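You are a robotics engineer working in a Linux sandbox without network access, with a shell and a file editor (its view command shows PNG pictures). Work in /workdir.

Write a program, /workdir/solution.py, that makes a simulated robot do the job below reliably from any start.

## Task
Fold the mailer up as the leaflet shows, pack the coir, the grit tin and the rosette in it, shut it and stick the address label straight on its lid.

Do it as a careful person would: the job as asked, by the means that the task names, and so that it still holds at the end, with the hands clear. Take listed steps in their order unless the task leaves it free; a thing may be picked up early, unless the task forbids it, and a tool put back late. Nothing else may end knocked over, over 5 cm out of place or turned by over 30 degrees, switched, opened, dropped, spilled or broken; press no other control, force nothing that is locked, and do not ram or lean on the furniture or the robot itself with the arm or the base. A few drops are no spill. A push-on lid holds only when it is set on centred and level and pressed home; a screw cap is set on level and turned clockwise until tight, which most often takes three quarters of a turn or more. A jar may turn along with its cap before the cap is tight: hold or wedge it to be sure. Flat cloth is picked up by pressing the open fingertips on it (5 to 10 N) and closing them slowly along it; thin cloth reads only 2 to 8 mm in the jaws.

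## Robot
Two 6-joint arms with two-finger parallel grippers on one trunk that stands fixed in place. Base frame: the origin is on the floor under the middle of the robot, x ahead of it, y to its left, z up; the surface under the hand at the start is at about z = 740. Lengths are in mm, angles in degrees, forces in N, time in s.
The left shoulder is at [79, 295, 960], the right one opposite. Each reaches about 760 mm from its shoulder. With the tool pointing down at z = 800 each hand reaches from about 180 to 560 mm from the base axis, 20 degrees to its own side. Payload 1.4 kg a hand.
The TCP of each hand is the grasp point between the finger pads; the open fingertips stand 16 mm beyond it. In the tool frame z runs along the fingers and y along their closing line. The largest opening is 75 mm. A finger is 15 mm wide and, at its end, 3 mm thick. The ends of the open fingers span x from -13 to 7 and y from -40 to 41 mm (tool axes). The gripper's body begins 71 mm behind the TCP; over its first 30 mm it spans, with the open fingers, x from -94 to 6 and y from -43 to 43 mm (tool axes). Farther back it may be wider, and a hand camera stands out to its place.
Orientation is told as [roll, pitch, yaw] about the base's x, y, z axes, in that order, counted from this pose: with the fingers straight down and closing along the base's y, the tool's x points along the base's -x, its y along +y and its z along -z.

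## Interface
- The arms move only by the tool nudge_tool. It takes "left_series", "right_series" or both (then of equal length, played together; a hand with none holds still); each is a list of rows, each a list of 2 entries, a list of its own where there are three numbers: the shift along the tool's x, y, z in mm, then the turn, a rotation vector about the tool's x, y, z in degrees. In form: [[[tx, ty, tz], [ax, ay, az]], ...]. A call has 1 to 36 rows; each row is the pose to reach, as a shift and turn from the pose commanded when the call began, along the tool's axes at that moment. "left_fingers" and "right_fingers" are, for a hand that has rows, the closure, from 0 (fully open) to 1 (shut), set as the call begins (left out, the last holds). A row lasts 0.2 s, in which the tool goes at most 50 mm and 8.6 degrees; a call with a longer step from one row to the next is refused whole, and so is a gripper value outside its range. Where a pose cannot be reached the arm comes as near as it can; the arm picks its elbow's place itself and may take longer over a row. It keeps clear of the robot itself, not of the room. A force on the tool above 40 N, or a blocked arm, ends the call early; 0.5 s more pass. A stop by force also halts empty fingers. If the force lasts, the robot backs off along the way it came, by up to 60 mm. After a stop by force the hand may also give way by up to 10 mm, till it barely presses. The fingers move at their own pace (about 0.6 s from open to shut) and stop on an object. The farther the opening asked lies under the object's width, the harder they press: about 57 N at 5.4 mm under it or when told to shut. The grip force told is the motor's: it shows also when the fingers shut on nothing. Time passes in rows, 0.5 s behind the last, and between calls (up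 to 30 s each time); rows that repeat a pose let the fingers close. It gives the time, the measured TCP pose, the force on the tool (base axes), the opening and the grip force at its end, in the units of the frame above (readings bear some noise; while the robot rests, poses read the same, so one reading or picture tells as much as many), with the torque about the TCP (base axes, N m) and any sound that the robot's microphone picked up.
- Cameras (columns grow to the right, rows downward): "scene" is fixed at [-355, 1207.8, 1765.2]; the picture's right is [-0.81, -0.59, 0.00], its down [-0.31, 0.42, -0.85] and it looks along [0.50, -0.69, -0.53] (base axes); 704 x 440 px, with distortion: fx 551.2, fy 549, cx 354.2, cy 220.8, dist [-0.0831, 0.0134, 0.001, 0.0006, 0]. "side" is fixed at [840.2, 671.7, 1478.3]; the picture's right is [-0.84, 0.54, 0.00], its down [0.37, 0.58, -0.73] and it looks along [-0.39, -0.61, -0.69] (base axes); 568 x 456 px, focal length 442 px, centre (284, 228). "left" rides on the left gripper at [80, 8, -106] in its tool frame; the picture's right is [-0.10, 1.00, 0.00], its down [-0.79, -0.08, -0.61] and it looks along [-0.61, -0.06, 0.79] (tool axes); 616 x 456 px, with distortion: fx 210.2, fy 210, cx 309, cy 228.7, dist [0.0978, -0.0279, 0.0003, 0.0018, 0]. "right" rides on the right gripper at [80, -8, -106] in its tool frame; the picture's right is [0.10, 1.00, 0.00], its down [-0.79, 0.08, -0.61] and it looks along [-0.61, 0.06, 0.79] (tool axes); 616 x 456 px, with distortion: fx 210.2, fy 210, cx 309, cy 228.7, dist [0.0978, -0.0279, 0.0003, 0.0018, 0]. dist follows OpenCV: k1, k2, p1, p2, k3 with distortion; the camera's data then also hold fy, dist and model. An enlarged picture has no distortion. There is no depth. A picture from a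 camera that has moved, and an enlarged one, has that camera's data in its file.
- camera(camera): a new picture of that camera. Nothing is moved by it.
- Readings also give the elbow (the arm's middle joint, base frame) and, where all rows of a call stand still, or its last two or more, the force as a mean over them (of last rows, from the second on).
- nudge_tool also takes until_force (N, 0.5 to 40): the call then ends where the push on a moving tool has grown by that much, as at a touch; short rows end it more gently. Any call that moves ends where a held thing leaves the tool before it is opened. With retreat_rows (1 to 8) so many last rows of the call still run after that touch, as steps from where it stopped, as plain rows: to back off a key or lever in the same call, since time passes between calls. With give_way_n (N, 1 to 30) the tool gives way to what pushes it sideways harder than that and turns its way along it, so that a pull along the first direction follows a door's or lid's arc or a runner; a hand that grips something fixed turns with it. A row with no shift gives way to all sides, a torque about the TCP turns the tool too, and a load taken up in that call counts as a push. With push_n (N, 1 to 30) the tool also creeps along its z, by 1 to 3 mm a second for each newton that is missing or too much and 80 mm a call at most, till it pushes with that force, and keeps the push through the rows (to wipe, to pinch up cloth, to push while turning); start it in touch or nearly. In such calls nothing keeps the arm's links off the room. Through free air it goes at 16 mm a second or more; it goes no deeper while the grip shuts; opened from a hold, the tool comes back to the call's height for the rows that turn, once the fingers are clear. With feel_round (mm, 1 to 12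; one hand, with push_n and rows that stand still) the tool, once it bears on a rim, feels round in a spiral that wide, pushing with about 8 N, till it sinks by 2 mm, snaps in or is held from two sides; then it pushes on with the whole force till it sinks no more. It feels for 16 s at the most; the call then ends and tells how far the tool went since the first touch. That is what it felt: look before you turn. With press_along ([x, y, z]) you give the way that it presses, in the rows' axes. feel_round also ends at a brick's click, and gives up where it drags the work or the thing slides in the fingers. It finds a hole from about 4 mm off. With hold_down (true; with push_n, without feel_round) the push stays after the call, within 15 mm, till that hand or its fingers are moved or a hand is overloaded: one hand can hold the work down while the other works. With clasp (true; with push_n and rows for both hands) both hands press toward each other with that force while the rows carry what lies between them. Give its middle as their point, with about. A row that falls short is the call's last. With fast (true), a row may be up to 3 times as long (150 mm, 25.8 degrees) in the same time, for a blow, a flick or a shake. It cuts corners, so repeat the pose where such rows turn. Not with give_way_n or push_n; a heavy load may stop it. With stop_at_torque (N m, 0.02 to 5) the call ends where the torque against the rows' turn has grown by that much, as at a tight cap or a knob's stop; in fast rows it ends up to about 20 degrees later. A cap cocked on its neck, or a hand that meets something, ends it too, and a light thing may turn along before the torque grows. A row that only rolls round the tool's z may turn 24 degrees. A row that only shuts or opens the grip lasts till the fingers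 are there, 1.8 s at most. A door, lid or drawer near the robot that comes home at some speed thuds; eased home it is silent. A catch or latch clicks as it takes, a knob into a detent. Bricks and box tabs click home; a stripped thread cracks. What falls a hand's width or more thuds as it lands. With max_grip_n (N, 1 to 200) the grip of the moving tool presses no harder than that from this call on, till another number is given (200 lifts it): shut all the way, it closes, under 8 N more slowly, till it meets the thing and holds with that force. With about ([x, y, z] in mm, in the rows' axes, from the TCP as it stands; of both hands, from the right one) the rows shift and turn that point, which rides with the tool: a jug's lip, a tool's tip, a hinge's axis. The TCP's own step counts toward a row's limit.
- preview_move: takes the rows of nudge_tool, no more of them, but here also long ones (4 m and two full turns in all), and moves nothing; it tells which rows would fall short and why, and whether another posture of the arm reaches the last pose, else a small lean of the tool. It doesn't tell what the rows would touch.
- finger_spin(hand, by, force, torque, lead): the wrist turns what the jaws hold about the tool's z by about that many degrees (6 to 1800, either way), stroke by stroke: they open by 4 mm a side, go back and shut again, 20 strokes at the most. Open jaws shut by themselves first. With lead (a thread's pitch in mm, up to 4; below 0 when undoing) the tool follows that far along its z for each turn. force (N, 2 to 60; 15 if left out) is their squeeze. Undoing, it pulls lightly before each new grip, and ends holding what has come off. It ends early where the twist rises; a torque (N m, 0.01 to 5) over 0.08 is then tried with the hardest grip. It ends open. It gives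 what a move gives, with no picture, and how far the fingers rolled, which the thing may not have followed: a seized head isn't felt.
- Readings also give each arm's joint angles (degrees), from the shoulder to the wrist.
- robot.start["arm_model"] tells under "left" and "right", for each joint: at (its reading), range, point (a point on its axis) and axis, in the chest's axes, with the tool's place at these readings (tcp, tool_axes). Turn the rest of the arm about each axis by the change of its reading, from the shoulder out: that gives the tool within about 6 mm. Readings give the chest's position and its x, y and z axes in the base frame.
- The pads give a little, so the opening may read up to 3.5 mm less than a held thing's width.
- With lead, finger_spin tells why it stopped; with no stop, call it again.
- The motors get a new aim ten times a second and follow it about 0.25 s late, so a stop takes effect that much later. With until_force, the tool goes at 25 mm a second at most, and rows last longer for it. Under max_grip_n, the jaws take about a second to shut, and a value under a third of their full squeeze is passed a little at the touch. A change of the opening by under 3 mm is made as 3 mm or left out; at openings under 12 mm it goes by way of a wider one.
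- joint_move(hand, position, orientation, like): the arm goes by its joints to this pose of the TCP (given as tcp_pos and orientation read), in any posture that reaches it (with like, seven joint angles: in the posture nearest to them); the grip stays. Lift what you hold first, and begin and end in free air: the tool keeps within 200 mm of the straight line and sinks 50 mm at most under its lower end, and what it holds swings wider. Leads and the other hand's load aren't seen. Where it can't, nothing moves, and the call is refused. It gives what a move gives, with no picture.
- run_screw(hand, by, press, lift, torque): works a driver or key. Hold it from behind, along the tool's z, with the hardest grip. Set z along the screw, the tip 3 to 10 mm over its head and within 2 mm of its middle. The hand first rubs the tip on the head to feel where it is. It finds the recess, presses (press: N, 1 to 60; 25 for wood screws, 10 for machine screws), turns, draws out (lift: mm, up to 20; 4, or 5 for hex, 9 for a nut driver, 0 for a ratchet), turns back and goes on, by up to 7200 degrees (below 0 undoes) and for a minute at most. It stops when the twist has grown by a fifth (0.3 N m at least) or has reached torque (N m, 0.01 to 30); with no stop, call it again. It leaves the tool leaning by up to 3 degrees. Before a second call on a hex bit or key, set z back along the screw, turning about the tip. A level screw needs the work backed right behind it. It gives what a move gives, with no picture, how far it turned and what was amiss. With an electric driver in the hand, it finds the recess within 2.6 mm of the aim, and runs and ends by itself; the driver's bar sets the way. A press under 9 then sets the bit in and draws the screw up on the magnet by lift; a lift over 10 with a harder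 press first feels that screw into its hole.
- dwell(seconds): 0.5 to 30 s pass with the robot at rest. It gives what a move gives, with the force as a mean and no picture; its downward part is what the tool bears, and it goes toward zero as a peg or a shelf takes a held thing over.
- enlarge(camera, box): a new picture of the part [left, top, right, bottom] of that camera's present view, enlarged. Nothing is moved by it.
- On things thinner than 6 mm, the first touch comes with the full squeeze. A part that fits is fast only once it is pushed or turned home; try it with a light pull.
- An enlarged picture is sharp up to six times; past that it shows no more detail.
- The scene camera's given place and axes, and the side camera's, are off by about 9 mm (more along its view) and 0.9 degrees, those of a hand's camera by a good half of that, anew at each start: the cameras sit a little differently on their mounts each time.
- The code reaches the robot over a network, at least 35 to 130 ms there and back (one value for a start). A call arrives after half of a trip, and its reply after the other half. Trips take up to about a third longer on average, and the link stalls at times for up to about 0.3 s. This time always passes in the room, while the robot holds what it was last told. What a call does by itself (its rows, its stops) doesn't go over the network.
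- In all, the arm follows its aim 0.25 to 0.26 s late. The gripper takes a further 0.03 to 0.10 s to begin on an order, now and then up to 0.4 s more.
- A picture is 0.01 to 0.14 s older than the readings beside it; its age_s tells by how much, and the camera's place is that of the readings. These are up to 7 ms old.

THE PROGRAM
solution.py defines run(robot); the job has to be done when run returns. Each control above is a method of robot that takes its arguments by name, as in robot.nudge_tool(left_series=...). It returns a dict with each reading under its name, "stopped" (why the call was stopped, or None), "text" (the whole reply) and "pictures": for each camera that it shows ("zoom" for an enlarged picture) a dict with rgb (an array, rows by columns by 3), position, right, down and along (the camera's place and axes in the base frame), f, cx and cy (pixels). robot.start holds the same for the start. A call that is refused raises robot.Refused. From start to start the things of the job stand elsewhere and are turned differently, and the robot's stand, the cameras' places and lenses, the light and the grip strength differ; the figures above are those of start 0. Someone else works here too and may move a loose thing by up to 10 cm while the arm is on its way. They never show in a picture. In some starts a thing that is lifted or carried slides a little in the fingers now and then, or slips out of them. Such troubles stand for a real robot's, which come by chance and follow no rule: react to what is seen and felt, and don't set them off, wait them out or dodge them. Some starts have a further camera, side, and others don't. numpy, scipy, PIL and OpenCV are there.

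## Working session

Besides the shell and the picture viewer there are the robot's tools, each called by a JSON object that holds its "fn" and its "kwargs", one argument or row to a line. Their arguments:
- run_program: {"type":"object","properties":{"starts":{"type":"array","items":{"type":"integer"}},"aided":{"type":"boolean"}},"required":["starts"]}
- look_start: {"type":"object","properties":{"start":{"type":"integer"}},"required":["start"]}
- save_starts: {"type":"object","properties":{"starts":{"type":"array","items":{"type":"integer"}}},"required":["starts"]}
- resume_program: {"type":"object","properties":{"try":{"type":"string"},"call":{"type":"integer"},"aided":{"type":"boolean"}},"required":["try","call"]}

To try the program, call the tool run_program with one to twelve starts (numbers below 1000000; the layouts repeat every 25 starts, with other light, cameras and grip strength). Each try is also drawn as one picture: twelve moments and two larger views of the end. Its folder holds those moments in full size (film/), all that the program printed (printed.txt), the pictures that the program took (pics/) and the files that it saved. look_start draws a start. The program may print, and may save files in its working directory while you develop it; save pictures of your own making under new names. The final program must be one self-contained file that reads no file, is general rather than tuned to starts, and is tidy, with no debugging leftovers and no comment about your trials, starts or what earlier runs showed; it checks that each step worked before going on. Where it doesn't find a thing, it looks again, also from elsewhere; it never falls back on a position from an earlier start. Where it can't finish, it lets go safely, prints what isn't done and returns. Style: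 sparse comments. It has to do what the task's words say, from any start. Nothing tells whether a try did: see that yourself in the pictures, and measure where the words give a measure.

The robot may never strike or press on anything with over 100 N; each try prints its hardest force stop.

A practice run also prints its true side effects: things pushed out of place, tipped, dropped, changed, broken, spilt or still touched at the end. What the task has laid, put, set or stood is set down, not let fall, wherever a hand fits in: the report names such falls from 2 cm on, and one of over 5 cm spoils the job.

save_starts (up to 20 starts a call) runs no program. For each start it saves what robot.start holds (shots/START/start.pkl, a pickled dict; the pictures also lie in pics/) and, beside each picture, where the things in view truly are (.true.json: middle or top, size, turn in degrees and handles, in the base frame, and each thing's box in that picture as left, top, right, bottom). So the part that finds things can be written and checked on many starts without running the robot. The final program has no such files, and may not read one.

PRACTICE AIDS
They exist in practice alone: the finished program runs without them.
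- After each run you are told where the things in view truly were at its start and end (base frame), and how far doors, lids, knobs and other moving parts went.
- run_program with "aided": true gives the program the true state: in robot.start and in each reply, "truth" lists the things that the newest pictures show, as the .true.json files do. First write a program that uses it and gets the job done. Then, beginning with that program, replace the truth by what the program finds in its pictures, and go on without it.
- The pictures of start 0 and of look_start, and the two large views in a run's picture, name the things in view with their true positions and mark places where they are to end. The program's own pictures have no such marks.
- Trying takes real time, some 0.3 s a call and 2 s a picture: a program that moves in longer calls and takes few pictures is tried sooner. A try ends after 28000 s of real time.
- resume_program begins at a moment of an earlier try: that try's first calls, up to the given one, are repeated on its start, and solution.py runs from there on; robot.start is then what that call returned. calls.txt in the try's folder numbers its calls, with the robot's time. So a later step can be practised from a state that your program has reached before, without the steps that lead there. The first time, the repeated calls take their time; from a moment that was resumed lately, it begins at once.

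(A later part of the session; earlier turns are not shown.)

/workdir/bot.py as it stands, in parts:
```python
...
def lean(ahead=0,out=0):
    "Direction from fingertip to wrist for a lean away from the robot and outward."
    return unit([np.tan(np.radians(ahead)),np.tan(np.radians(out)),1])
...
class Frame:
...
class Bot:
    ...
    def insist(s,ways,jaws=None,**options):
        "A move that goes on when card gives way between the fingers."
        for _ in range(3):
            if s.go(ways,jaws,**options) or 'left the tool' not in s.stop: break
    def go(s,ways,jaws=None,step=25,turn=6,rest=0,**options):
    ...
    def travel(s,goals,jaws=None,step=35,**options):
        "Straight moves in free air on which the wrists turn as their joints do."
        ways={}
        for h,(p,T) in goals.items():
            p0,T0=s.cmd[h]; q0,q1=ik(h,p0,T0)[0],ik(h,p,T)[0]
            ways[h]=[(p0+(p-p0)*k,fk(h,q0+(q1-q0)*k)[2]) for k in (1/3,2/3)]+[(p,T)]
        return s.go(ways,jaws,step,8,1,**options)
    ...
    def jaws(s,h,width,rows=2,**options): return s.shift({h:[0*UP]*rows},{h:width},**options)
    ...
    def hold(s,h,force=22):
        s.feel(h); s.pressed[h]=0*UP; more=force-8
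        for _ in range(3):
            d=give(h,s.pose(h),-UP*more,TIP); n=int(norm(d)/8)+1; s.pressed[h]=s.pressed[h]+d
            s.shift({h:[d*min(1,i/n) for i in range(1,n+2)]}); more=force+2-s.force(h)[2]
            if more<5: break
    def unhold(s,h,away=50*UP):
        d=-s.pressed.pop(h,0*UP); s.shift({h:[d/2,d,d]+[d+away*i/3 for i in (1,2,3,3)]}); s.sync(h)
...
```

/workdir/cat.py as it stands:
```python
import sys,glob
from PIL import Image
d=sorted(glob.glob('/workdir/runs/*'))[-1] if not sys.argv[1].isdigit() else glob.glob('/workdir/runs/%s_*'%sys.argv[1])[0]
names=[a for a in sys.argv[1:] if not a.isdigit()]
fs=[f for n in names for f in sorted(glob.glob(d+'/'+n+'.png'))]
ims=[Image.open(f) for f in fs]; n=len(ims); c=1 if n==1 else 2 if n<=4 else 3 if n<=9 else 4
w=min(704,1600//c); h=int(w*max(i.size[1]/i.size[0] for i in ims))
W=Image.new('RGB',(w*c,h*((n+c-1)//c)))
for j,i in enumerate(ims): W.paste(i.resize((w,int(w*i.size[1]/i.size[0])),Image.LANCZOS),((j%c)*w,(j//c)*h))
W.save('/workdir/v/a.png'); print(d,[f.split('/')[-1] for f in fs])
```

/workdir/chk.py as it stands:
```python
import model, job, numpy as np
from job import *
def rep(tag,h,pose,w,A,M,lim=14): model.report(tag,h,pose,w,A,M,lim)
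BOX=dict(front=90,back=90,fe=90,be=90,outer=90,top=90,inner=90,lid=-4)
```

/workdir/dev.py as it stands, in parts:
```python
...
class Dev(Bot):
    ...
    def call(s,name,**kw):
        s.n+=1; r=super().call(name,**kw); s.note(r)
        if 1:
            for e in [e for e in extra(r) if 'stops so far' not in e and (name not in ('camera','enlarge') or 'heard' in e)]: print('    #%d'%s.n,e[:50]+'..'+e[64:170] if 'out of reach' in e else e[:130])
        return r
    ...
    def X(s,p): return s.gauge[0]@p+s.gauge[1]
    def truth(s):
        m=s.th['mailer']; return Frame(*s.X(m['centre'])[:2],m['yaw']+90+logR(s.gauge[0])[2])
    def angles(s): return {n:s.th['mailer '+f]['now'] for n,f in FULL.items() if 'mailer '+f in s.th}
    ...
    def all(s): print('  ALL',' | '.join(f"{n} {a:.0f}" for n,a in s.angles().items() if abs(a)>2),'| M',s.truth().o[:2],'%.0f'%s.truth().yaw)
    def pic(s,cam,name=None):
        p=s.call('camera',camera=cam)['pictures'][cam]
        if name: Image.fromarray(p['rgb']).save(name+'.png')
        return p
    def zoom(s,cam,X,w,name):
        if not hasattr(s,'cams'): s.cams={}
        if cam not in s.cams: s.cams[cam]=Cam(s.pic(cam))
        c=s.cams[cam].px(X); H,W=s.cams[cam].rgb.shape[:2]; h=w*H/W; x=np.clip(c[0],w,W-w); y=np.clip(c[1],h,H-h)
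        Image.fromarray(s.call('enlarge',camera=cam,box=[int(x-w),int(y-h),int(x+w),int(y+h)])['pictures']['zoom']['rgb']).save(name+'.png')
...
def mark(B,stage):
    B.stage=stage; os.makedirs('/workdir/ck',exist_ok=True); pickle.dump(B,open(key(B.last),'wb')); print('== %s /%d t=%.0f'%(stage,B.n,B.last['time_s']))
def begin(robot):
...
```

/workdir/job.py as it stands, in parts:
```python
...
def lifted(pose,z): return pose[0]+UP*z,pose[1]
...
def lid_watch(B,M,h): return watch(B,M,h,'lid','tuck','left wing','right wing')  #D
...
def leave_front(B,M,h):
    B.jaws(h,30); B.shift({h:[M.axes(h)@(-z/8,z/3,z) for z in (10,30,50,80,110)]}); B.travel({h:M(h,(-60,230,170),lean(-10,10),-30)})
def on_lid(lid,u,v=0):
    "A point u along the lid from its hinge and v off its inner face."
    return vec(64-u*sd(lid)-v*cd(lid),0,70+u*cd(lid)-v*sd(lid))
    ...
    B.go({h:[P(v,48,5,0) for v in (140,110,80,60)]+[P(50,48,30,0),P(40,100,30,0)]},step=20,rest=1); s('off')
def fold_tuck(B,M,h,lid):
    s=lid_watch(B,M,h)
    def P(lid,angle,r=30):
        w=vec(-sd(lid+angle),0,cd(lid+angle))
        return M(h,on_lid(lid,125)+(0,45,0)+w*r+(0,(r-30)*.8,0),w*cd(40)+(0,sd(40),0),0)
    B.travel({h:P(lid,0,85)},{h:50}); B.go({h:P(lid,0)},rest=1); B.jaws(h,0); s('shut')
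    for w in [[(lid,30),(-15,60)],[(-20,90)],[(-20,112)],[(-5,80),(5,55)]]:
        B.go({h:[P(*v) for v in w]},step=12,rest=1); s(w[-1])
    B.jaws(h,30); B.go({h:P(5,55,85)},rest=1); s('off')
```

View /workdir/v/a.png

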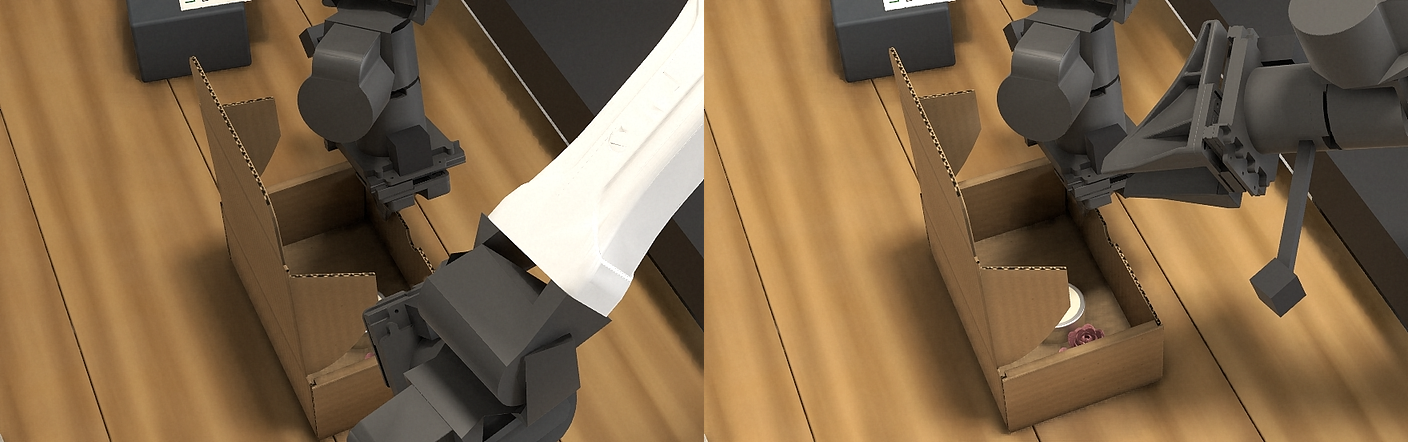

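```bash
cd /workdir; cat > t5.py <<'E'
from chk import *
for x,y in ((400,65),(360,65),(400,-40),(360,-40)):
  M=Frame(x,y,0)
  for inc in (0,25,45,60):
    row=[]
    for angle in (0,15,30,60,90,105,120):
        w=vec(-sd(angle),0,cd(angle)); P=M(L,on_lid(-4,125)+(0,35,0)+w*30,w*cd(inc)+(0,sd(inc),0),0 if inc else (0,1,0))
        q,m=ik(L,*P); row.append('%3.0f(J%d)'%(m,1+np.minimum(q-LIMITS[:,0],LIMITS[:,1]-q).argmin()))
    print(x,y,inc,' '.join(row),fk(L,q)[0][3:5].round().tolist())
E
python3 t5.py
```

```text
400 65 0 -18(J4)  17(J4)  41(J4)  49(J5)   1(J4) -36(J4) -55(J4) [[250.0, 96.0, 781.0], [289.0, 55.0, 829.0]]
400 65 25   9(J4)  35(J4)  52(J6)  33(J3) -10(J4) -40(J4) -56(J4) [[234.0, 175.0, 794.0], [287.0, 136.0, 828.0]]
400 65 45  23(J4)  47(J4)  47(J6)  28(J3) -12(J4) -39(J4) -54(J4) [[245.0, 223.0, 811.0], [308.0, 197.0, 839.0]]
400 65 60  29(J5)  32(J5)  35(J5)  29(J3)  -9(J4) -33(J4) -48(J4) [[267.0, 251.0, 827.0], [334.0, 235.0, 855.0]]
360 65 0  -5(J4)  21(J4)  42(J4)  44(J3)  -3(J4) -44(J4) -64(J4) [[216.0, 98.0, 778.0], [249.0, 55.0, 829.0]]
360 65 25  16(J4)  39(J4)  55(J6)  27(J3) -16(J4) -49(J4) -65(J4) [[198.0, 179.0, 793.0], [247.0, 136.0, 828.0]]
360 65 45  29(J4)  50(J5)  49(J6)  20(J3) -21(J4) -50(J4) -64(J4) [[206.0, 228.0, 811.0], [268.0, 197.0, 839.0]]
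360 65 60  29(J5)  32(J5)  36(J5)  21(J3) -17(J4) -43(J4) -57(J4) [[228.0, 254.0, 828.0], [294.0, 235.0, 855.0]]
400 -40 0 -33(J4)  -7(J4)  20(J4)  42(J5)  15(J4) -23(J4) -42(J4) [[261.0, -7.0, 775.0], [289.0, -50.0, 829.0]]
400 -40 25  -4(J4)  26(J4)  56(J4)  50(J3)   4(J4) -24(J4) -41(J4) [[245.0, 81.0, 792.0], [287.0, 31.0, 828.0]]
400 -40 45  22(J4)  50(J4)  59(J6)  40(J3)  -1(J4) -24(J4) -39(J4) [[255.0, 137.0, 813.0], [308.0, 92.0, 839.0]]
400 -40 60  35(J5)  41(J5)  47(J5)  38(J3)  -1(J4) -20(J4) -33(J4) [[274.0, 168.0, 833.0], [334.0, 130.0, 855.0]]
360 -40 0 -20(J4)   3(J4)  30(J4)  38(J5)  12(J4) -31(J4) -50(J4) [[227.0, -9.0, 771.0], [249.0, -50.0, 829.0]]
360 -40 25  11(J4)  37(J4)  59(J4)  44(J3)  -0(J4) -30(J4) -47(J4) [[210.0, 84.0, 791.0], [247.0, 31.0, 828.0]]
360 -40 45  38(J4)  58(J5)  61(J3)  33(J3)  -6(J4) -31(J4) -45(J4) [[219.0, 141.0, 813.0], [268.0, 92.0, 839.0]]
360 -40 60  36(J5)  43(J5)  49(J5)  30(J3)  -7(J4) -27(J4) -40(J4) [[237.0, 172.0, 834.0], [294.0, 130.0, 855.0]]
```

```bash
cd /workdir; python3 - <<'E'
s=open('job.py').read()
i=s.index('def fold_tuck')
s=s[:i]+'''def fold_tuck(B,M,h,lid):
    s=lid_watch(B,M,h)
    def P(angle,r=30,down=0):
        w=vec(-sd(angle),0,cd(angle)); inc=np.interp(angle,[20,80],[38,25])
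        return M(h,on_lid(lid,125)+(0,25+(r-30)*.8,-down)+w*r,w*cd(inc)+(0,sd(inc),0),0)
    B.travel({h:P(5,95)},{h:50}); B.go({h:P(5)},rest=1); B.jaws(h,0); s('shut')
    for w in [(25,30,6),(50,30,10),(70,30,12),(84,30,12),(45,30,0)]:
        B.go({h:P(*w)},step=12,turn=5,rest=1); s(w[0])
    B.jaws(h,30); B.go({h:P(45,95)},rest=1); s('off')
'''
open('job.py','w').write(s)
E
cat > solution.py <<'E'
import sys; sys.path.insert(0,'/workdir')
from dev import *
from job import *
def run(robot):
    B=begin(robot); M=B.truth()
    leave_front(B,M,R); B.travel({L:M(L,(0,220,240),lean(-15,30),0)})
    fold_tuck(B,B.truth(),L,B.angles()['lid']); B.zoom('scene',M.o+(0,0,100),110,'s2'); B.all()
    mark(B,'tuck')
E
```

```text
(no output)
```

{"fn": "resume_program", "kwargs": {
  "try": "118_start15",
  "call": 336,
  "aided": true
}}

```text
start 15: the program ran to its end; ended at 650 s after 15 calls; force stops 0; side effects: none; picture: runs/119_start15/film.png
truly, at the start (base frame, mm): mailer middle [368.0, 19.0, 741.0], turned -91.0 degrees; coir middle [482.0, 425.0, 760.0], turned -83.0 degrees; mailer inside top [372.0, 19.0, 743.0], turned -91.0 degrees; grit tin middle [398.0, 415.0, 760.0], turned -83.0 degrees; rosette middle [315.0, 407.0, 766.0], turned -83.0 degrees; address label middle [375.0, -320.0, 815.0], turned -100.0 degrees; mailer right front ear middle [269.0, -109.0, 741.0], turned to -0.0 degrees (shut 90.0, open 0.0); mailer front wall middle [269.0, 20.0, 741.0], turned to 0.0 degrees (shut 90.0, open 0.0); mailer right outer wall middle [366.0, -119.0, 741.0], turned to 0.0 degrees (shut 90.0, open 0.0); mailer right wall top middle [365.0, -157.0, 741.0], turned to 0.0 degrees (shut 90.0, open 0.0); mailer right inner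 wall middle [365.0, -194.0, 741.0], turned to 0.0 degrees (shut 90.0, open 0.0); mailer left front ear middle [272.0, 149.0, 741.0], turned to -0.0 degrees (shut 90.0, open 0.0); mailer right back ear middle [463.0, -111.0, 741.0], turned to 0.0 degrees (shut 90.0, open 0.0); mailer back wall middle [466.0, 18.0, 741.0], turned to -0.0 degrees (shut 90.0, open 0.0); mailer left outer wall middle [369.0, 157.0, 741.0], turned to 0.0 degrees (shut 90.0, open 0.0); goods board middle [398.0, 415.0, 744.0], turned -83.0 degrees
truly, at the end (base frame, mm): mailer middle [447.0, 79.0, 741.0], turned -83.0 degrees; coir middle [465.0, 376.0, 760.0], turned -60.0 degrees; mailer inside top [451.0, 80.0, 743.0], turned -83.0 degrees; grit tin middle [432.0, 92.0, 754.0], turned -129.0 degrees; rosette middle [419.0, 139.0, 760.0], turned 170.0 degrees; address label middle [375.0, -320.0, 815.0], turned -100.0 degrees; mailer tuck flap middle [484.0, 84.0, 958.0], turned to 38.6 degrees (shut 90.0, open 0.0); mailer left lid wing middle [470.0, 179.0, 873.0], turned to 82.0 degrees (shut 90.0, open 0.0); mailer lid middle [507.0, 87.0, 873.0], turned to 1.6 degrees (shut 90.0, open 0.0); mailer left wall top middle [436.0, 179.0, 810.0], turned to 91.4 degrees (shut 90.0, open 0.0); mailer right wall top middle [459.0, -20.0, 810.0], turned to 92.3 degrees (shut 90.0, open 0.0); mailer right lid wing middle [493.0, -12.0, 873.0], turned to 80.5 degrees (shut 90.0, open 0.0); mailer right front ear middle [424.0, -24.0, 775.0], turned to 89.6 degrees (shut 90.0, open 0.0); mailer right outer wall middle [460.0, -23.0, 776.0], turned to 89.6 degrees (shut 90.0, open 0.0); mailer right inner wall middle [459.0, -16.0, 776.0], turned to 87.1 degrees (shut 90.0, open 0.0); label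 feeder middle [412.0, -327.0, 777.0], turned -100.0 degrees
truly, parts that move: mailer right front ear turns from 90 (shut) to 0 (open) degrees: -0 at the start, -0 to 89.6 on the way, 89.6 at the end; mailer front wall turns from 90 (shut) to 0 (open) degrees: 0 at the start, 0 to 91.1 on the way, 90 at the end; mailer right outer wall turns from 90 (shut) to 0 (open) degrees: 0 at the start, 0 to 89.6 on the way, 89.6 at the end; mailer right wall top turns from 90 (shut) to 0 (open) degrees: 0 at the start, 0 to 92.6 on the way, 92.3 at the end; mailer right inner wall turns from 90 (shut) to 0 (open) degrees: 0 at the start, 0 to 87.1 on the way, 87.1 at the end; mailer left front ear turns from 90 (shut) to 0 (open) degrees: -0 at the start, -0 to -0 on the way, -0 at the end; mailer right back ear turns from 90 (shut) to 0 (open) degrees: 0 at the start, 0 to 0 on the way, 0 at the end; mailer back wall turns from 90 (shut) to 0 (open) degrees: -0 at the start, -0 to 90.9 on the way, 90.9 at the end
```

```bash
cd /workdir; ./lg
```

```text
shut l [ 67  26 228] F [-3  1  2] w2 lid=1 tuc=5 lw=82 rw=81 M 3 1 r0 t0
25 l [ 60  20 222] F [4 2 8] w2 lid=3 tuc=25 lw=82 rw=81 M 9 -5 r0 t2
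50 l [ 50  13 213] F [ 3 -1  4] w2 lid=4 tuc=48 lw=82 rw=81 M 14 -18 r5 t1
70 l [ 45  16 202] F [ 0 -1  5] w2 lid=5 tuc=67 lw=82 rw=81 M 24 -16 r10 t0
84 l [ 43  17 194] F [-1 -1  6] w2 lid=6 tuc=80 lw=82 rw=81 M 29 -15 r13 t0
45 l [ 58  24 226] F [-4  1 -2] w2 lid=6 tuc=38 lw=82 rw=81 M 46 4 r6 t4
off l [  8  78 265] F [ 4 -3  2] w30 lid=2 tuc=39 lw=82 rw=80 M 43 2 r6 t0
  ALL front 90 | back 91 | tuck 39 | left front ear 90 | left back ear 90 | left wing 82 | left outer 90 | left top 91 | left inner 88 | right front ear 90 | right back ear 90 | right wing 80 | right outer 90 | right top 92 | right inner 87 | M [445.5  70.1] 6
== tuck /351 t=650
351 650.0 s enlarge
```

```bash
cd /workdir; cat >> job.py <<'E'
def shut(B,M,h,lid,tuck):
    s=lid_watch(B,M,h); o=OTHER[h]
    def P(lid,tuck,w,tilt,r=42,off=2):
        a=lid+tuck; p=on_lid(lid,125)+r*vec(-sd(a),0,cd(a))+off*vec(cd(a),0,sd(a))
        return M(h,p+(0,10,0),lean(-tilt,8),0,pad=vec(-cd(tilt),0,-sd(tilt))*w/2)
    start=P(lid,tuck,75,25,42,18)
    B.travel({h:lifted(start,45)},{h:75}); B.go({h:start},rest=1); s('behind')
    for v in [(lid+2,55,75,24),(6,75,75,22),(14,95,75,20),(26,105,75,18),(36,110,75,15)]:
        B.go({h:P(*v)},step=8,rest=1); s(v[:2])
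    for v in [(37,115,60,13),(38,122,48,12),(38,130,38,13)]:
        B.insist({h:P(*v)},{h:v[2]},step=8,rest=2); s(v[:2])
    for lid in (48,58,66,72):
        B.insist({h:P(lid,130,38,lid-25)},step=8,rest=1); s(lid)
    B.zoom('scene',M.o+(0,0,80),100,'s1')
    Q=lambda lid,off: M(o,on_lid(lid,55,-off)+(0,45,0),lean(-3,25),0)
    B.travel({o:Q(72,70)},{o:0}); B.go({o:Q(72,0)},step=10,rest=1); s('held',o)
    p,T=B.cmd[h]; B.insist({h:(p-T[:,2]*50,T)},step=8,rest=1); s('out')
    for lid in (80,86,92):
        B.go({o:Q(lid,-3)},step=5,rest=1); s(lid,o)
    B.hold(o,15); s('pressed',o); B.zoom('scene',M.o+(0,0,80),100,'s2'); B.unhold(o,70*UP); s('free',o)
    B.call('dwell',seconds=10); s('later',o); B.zoom('scene',M.o+(0,0,80),100,'s3')
E
cat > solution.py <<'E'
import sys; sys.path.insert(0,'/workdir')
from dev import *
from job import *
def run(robot):
    B=begin(robot); M=B.truth(); A=B.angles()
    shut(B,M,L,A['lid'],A['tuck']); B.all()
    mark(B,'shut')
E
```

```text
(no output)
```

{"fn": "resume_program", "kwargs": {
  "try": "119_start15",
  "call": 351,
  "aided": true
}}

```text
start 15: the program ran to its end; ended at 699 s after 27 calls; force stops 0; side effects: none; picture: runs/120_start15/film.png
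truly, at the start (base frame, mm): mailer middle [368.0, 19.0, 741.0], turned -91.0 degrees; coir middle [482.0, 425.0, 760.0], turned -83.0 degrees; mailer inside top [372.0, 19.0, 743.0], turned -91.0 degrees; grit tin middle [398.0, 415.0, 760.0], turned -83.0 degrees; rosette middle [315.0, 407.0, 766.0], turned -83.0 degrees; address label middle [375.0, -320.0, 815.0], turned -100.0 degrees; mailer right front ear middle [269.0, -109.0, 741.0], turned to -0.0 degrees (shut 90.0, open 0.0); mailer front wall middle [269.0, 20.0, 741.0], turned to 0.0 degrees (shut 90.0, open 0.0); mailer right outer wall middle [366.0, -119.0, 741.0], turned to 0.0 degrees (shut 90.0, open 0.0); mailer right wall top middle [365.0, -157.0, 741.0], turned to 0.0 degrees (shut 90.0, open 0.0); mailer right inner wall middle [365.0, -194.0, 741.0], turned to 0.0 degrees (shut 90.0, open 0.0); mailer left front ear middle [272.0, 149.0, 741.0], turned to -0.0 degrees (shut 90.0, open 0.0); mailer right back ear middle [463.0, -111.0, 741.0], turned to 0.0 degrees (shut 90.0, open 0.0); mailer back wall middle [466.0, 18.0, 741.0], turned to -0.0 degrees (shut 90.0, open 0.0); mailer left outer wall middle [369.0, 157.0, 741.0], turned to 0.0 degrees (shut 90.0, open 0.0); goods board middle [398.0, 415.0, 744.0], turned -83.0 degrees
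truly, at the end (base frame, mm): mailer middle [453.0, 82.0, 741.0], turned -87.0 degrees; coir middle [465.0, 376.0, 760.0], turned -60.0 degrees; address label middle [375.0, -320.0, 815.0], turned -100.0 degrees; mailer right wall top middle [459.0, -18.0, 810.0], turned to 93.9 degrees (shut 90.0, open 0.0); mailer front wall middle [389.0, 78.0, 776.0], turned to 89.3 degrees (shut 90.0, open 0.0); mailer lid middle [453.0, 82.0, 808.0], turned to 91.0 degrees (shut 90.0, open 0.0); mailer tuck flap middle [392.0, 78.0, 775.0], turned to 88.6 degrees (shut 90.0, open 0.0); mailer right lid wing middle [459.0, -11.0, 782.0], turned to 89.1 degrees (shut 90.0, open 0.0); mailer right inner wall middle [459.0, -15.0, 776.0], turned to 85.5 degrees (shut 90.0, open 0.0); mailer right outer wall middle [459.0, -22.0, 776.0], turned to 89.6 degrees (shut 90.0, open 0.0); mailer right front ear middle [423.0, -20.0, 775.0], turned to 89.6 degrees (shut 90.0, open 0.0); mailer back wall middle [516.0, 85.0, 776.0], turned to 91.1 degrees (shut 90.0, open 0.0); mailer left wall top middle [447.0, 182.0, 810.0], turned to 91.3 degrees (shut 90.0, open 0.0); mailer left lid wing middle [448.0, 174.0, 782.0], turned to 89.2 degrees (shut 90.0, open 0.0); mailer left inner wall middle [447.0, 178.0, 776.0], turned to 88.1 degrees (shut 90.0, open 0.0); mailer left outer wall middle [447.0, 185.0, 776.0], turned to 89.6 degrees (shut 90.0, open 0.0)
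truly, parts that move: mailer right front ear turns from 90 (shut) to 0 (open) degrees: -0 at the start, -0 to 89.6 on the way, 89.6 at the end; mailer front wall turns from 90 (shut) to 0 (open) degrees: 0 at the start, 0 to 90 on the way, 89.3 at the end; mailer right outer wall turns from 90 (shut) to 0 (open) degrees: 0 at the start, 0 to 89.6 on the way, 89.6 at the end; mailer right wall top turns from 90 (shut) to 0 (open) degrees: 0 at the start, 0 to 94.8 on the way, 93.9 at the end; mailer right inner wall turns from 90 (shut) to 0 (open) degrees: 0 at the start, 0 to 87.1 on the way, 85.5 at the end; mailer left front ear turns from 90 (shut) to 0 (open) degrees: -0 at the start, -0 to -0 on the way, -0 at the end; mailer right back ear turns from 90 (shut) to 0 (open) degrees: 0 at the start, 0 to 0 on the way, 0 at the end; mailer back wall turns from 90 (shut) to 0 (open) degrees: -0 at the start, -0 to 91.1 on the way, 91.1 at the end
```

```bash
cd /workdir; ./lg; python3 cat.py 's?'
```

```text
behind l [ 77  13 253] F [-7  6 -5] w74 lid=2 tuc=39 lw=82 rw=80 M 0 0 r0 t0
(3.6, 55) l [ 56  12 235] F [ 7 -6  5] w74 lid=6 tuc=48 lw=82 rw=80 M 0 0 r0 t0
(6, 75) l [ 46  12 220] F [ 7 -6  6] w74 lid=9 tuc=65 lw=82 rw=80 M 0 0 r0 t0
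(14, 95) l [ 29  13 196] F [ 5 -5  5] w74 lid=17 tuc=86 lw=82 rw=80 M 0 0 r0 t0
(26, 105) l [ 12  12 171] F [2 0 4] w74 lid=25 tuc=101 lw=83 rw=82 M 0 0 r0 t0
(36, 110) l [  0  13 151] F [0 1 5] w74 lid=25 tuc=107 lw=83 rw=82 M 1 -0 r0 t0
(37, 115) l [  0  13 145] F [-3  2  4] w60 lid=24 tuc=113 lw=82 rw=81 M 1 -0 r0 t0
(38, 122) l [  2  13 143] F [-3  2  6] w48 lid=25 tuc=123 lw=83 rw=82 M -2 0 r0 t0
(38, 130) l [  5  10 140] F [ 4 -2  7] w38 lid=26 tuc=135 lw=84 rw=82 M -4 -1 r0 t0
48 l [-12  11 123] F [ 4 -5  3] w38 lid=41 tuc=134 lw=88 rw=88 M -4 -1 r0 t0
58 l [-22  12 107] F [ 2 -3  1] w38 lid=54 tuc=132 lw=88 rw=88 M -4 -1 r0 t0
66 l [-28  12  95] F [-1  1  6] w38 lid=62 tuc=132 lw=89 rw=88 M -5 -1 r0 t0
72 l [-28  11  85] F [-1  0  6] w38 lid=69 tuc=132 lw=89 rw=89 M -4 -1 r0 t0
    #368 stopped in row 9 (left hand): the held thing left the tool; the commanded pose is now the measured one
held r [15 44 90] F [0 2 2] w0 lid=75 tuc=115 lw=89 rw=89 M 6 2 r-4 t0
out l [-66  14 113] F [ 3 -5 -2] w38 lid=74 tuc=101 lw=89 rw=89 M 6 2 r-4 t0
80 r [12 44 76] F [10 -4  2] w0 lid=90 tuc=90 lw=? rw=89 M 6 2 r-4 t0
86 r [12 44 74] F [ 7 -2  7] w0 lid=91 tuc=89 lw=? rw=89 M 6 2 r-4 t0
92 r [12 44 72] F [-8  7  9] w0 lid=91 tuc=89 lw=? rw=89 M 6 2 r-4 t0
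pressed r [12 45 72] F [ 3  0 17] w0 lid=91 tuc=89 lw=? rw=89 M 6 2 r-4 t0
free r [ 11  44 132] F [-1  1 -3] w0 lid=91 tuc=89 lw=? rw=89 M 6 2 r-4 t0
later r [ 12  43 134] F [ 0  0 -2] w0 lid=91 tuc=89 lw=? rw=89 M 6 2 r-4 t0
  ALL front 89 | back 91 | lid 91 | tuck 89 | left front ear 90 | left back ear 90 | left wing 89 | left outer 90 | left top 91 | left inner 88 | right front ear 90 | right back ear 90 | right wing 89 | right outer 90 | right top 94 | right inner 86 | M [451.5
== shut /378 t=699
378 699.1 s enlarge
/workdir/runs/120_start15 ['s1.png', 's2.png', 's3.png']
```

View /workdir/v/a.png

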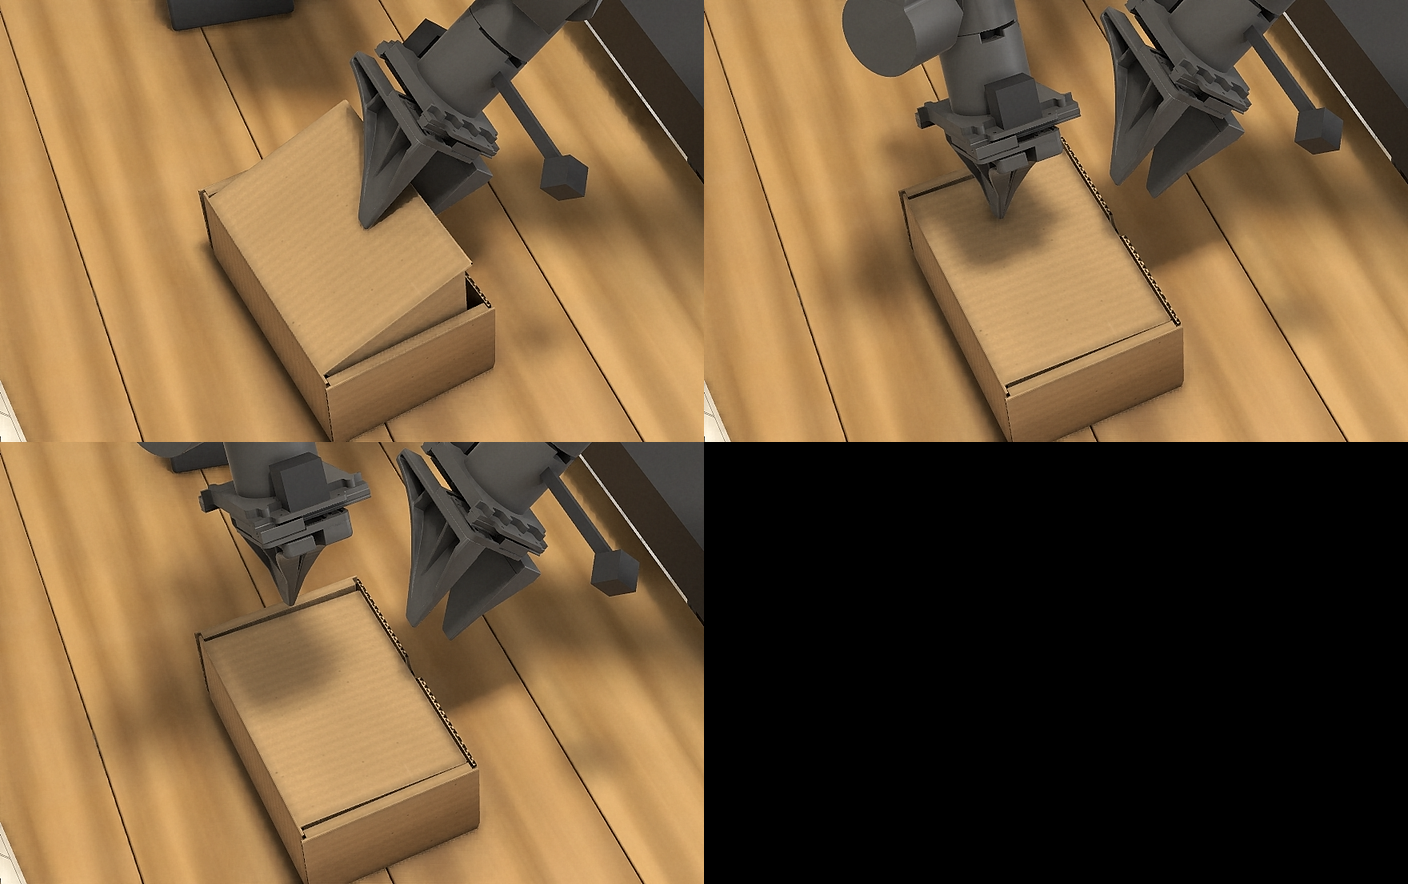

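```bash
cd /workdir; cat > solution.py <<'E'
import sys; sys.path.insert(0,'/workdir')
from dev import *
from job import *
def run(robot):
    B=begin(robot); M=B.truth()
    B.travel({L:M(L,(-100,260,170),lean(-10,10),-30)})
    t=B.th['address label']; c=B.X(t['centre']); F=Frame(c[0],c[1],t['yaw']+90)
    B.travel({R:F(R,(-50,0,170),lean(-5,0),-90)},{R:75}); B.pic(R,'a1')
    for k in ('address label','label feeder','mailer lid'): print({a:b for a,b in B.th[k].items()})
    B.zoom('scene',c,50,'a2')
    Image.fromarray(B.call('enlarge',camera=R,box=[180,70,436,260])['pictures']['zoom']['rgb']).save('a3.png')
    B.travel({R:F(R,(-10,-130,70),lean(0,-25),180+20)},{R:75}); B.pic(R,'a4')
    B.travel({R:F(R,(-50,0,170),lean(-5,0),-90)})
    mark(B,'label')
E
```

```text
(no output)
```

{"fn": "resume_program", "kwargs": {
  "try": "120_start15",
  "call": 378,
  "aided": true
}}

```text
start 15: the program ran to its end; ended at 713 s after 8 calls; force stops 0; side effects: none; picture: runs/121_start15/film.png
truly, at the start (base frame, mm): mailer middle [368.0, 19.0, 741.0], turned -91.0 degrees; coir middle [482.0, 425.0, 760.0], turned -83.0 degrees; mailer inside top [372.0, 19.0, 743.0], turned -91.0 degrees; grit tin middle [398.0, 415.0, 760.0], turned -83.0 degrees; rosette middle [315.0, 407.0, 766.0], turned -83.0 degrees; address label middle [375.0, -320.0, 815.0], turned -100.0 degrees; mailer right front ear middle [269.0, -109.0, 741.0], turned to -0.0 degrees (shut 90.0, open 0.0); mailer front wall middle [269.0, 20.0, 741.0], turned to 0.0 degrees (shut 90.0, open 0.0); mailer right outer wall middle [366.0, -119.0, 741.0], turned to 0.0 degrees (shut 90.0, open 0.0); mailer right wall top middle [365.0, -157.0, 741.0], turned to 0.0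 degrees (shut 90.0, open 0.0); mailer right inner wall middle [365.0, -194.0, 741.0], turned to 0.0 degrees (shut 90.0, open 0.0); mailer left front ear middle [272.0, 149.0, 741.0], turned to -0.0 degrees (shut 90.0, open 0.0); mailer right back ear middle [463.0, -111.0, 741.0], turned to 0.0 degrees (shut 90.0, open 0.0); mailer back wall middle [466.0, 18.0, 741.0], turned to -0.0 degrees (shut 90.0, open 0.0); mailer left outer wall middle [369.0, 157.0, 741.0], turned to 0.0 degrees (shut 90.0, open 0.0); goods board middle [398.0, 415.0, 744.0], turned -83.0 degrees
truly, at the end (base frame, mm): mailer middle [453.0, 82.0, 741.0], turned -87.0 degrees; coir middle [465.0, 376.0, 760.0], turned -60.0 degrees; mailer inside top [457.0, 82.0, 743.0], turned -87.0 degrees; grit tin middle [438.0, 96.0, 754.0], turned -132.0 degrees; rosette middle [429.0, 144.0, 760.0], turned 167.0 degrees; address label middle [375.0, -320.0, 815.0], turned -100.0 degrees; label feeder middle [412.0, -327.0, 777.0], turned -100.0 degrees; goods board middle [398.0, 415.0, 744.0], turned -83.0 degrees; mailer left wall top middle [447.0, 182.0, 810.0], turned to 91.3 degrees (shut 90.0, open 0.0); mailer left outer wall middle [447.0, 185.0, 776.0], turned to 89.6 degrees (shut 90.0, open 0.0); mailer left lid wing middle [448.0, 174.0, 782.0], turned to 89.2 degrees (shut 90.0, open 0.0); mailer left inner wall middle [447.0, 178.0, 776.0], turned to 88.1 degrees (shut 90.0, open 0.0); mailer front wall middle [389.0, 78.0, 776.0], turned to 89.3 degrees (shut 90.0, open 0.0); mailer tuck flap middle [392.0, 78.0, 775.0], turned to 88.6 degrees (shut 90.0, open 0.0); mailer lid middle [453.0, 82.0, 808.0], turned to 91.0 degrees (shut 90.0, open 0.0); mailer right front ear middle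 [423.0, -20.0, 775.0], turned to 89.6 degrees (shut 90.0, open 0.0)
truly, parts that move: mailer right front ear turns from 90 (shut) to 0 (open) degrees: -0 at the start, -0 to 89.6 on the way, 89.6 at the end; mailer front wall turns from 90 (shut) to 0 (open) degrees: 0 at the start, 0 to 90 on the way, 89.3 at the end; mailer right outer wall turns from 90 (shut) to 0 (open) degrees: 0 at the start, 0 to 89.6 on the way, 89.6 at the end; mailer right wall top turns from 90 (shut) to 0 (open) degrees: 0 at the start, 0 to 94.8 on the way, 93.9 at the end; mailer right inner wall turns from 90 (shut) to 0 (open) degrees: 0 at the start, 0 to 87.1 on the way, 85.5 at the end; mailer left front ear turns from 90 (shut) to 0 (open) degrees: -0 at the start, -0 to -0 on the way, -0 at the end; mailer right back ear turns from 90 (shut) to 0 (open) degrees: 0 at the start, 0 to 0 on the way, 0 at the end; mailer back wall turns from 90 (shut) to 0 (open) degrees: -0 at the start, -0 to 91.1 on the way, 91.1 at the end
```

```bash
cd /workdir; cat $(ls -d runs/* | tail -1)/log.txt; python3 cat.py 'a?'
```

```text
{'name': 'address label', 'centre': [375.0, -320.0, 815.0], 'size': [100.0, 92.0, 0.0], 'yaw': -100.0, 'tilt': 0, 'foot_top_z': [814.0, 816.0]}
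{'name': 'label feeder', 'centre': [412.0, -327.0, 777.0], 'size': [120.0, 118.0, 75.0], 'yaw': -100.0, 'tilt': 0, 'foot_top_z': [740.0, 815.0]}
{'name': 'mailer lid', 'centre': [453.0, 82.0, 808.0], 'moves': 'turns', 'axis': [0.06, -1.0, 0.0], 'pivot': [516.0, 85.0, 810.0], 'now': 91.0, 'shut_open': [90.0, 0.0]}
== label /386 t=713
/workdir/runs/121_start15 ['a1.png', 'a2.png', 'a3.png', 'a4.png']
```

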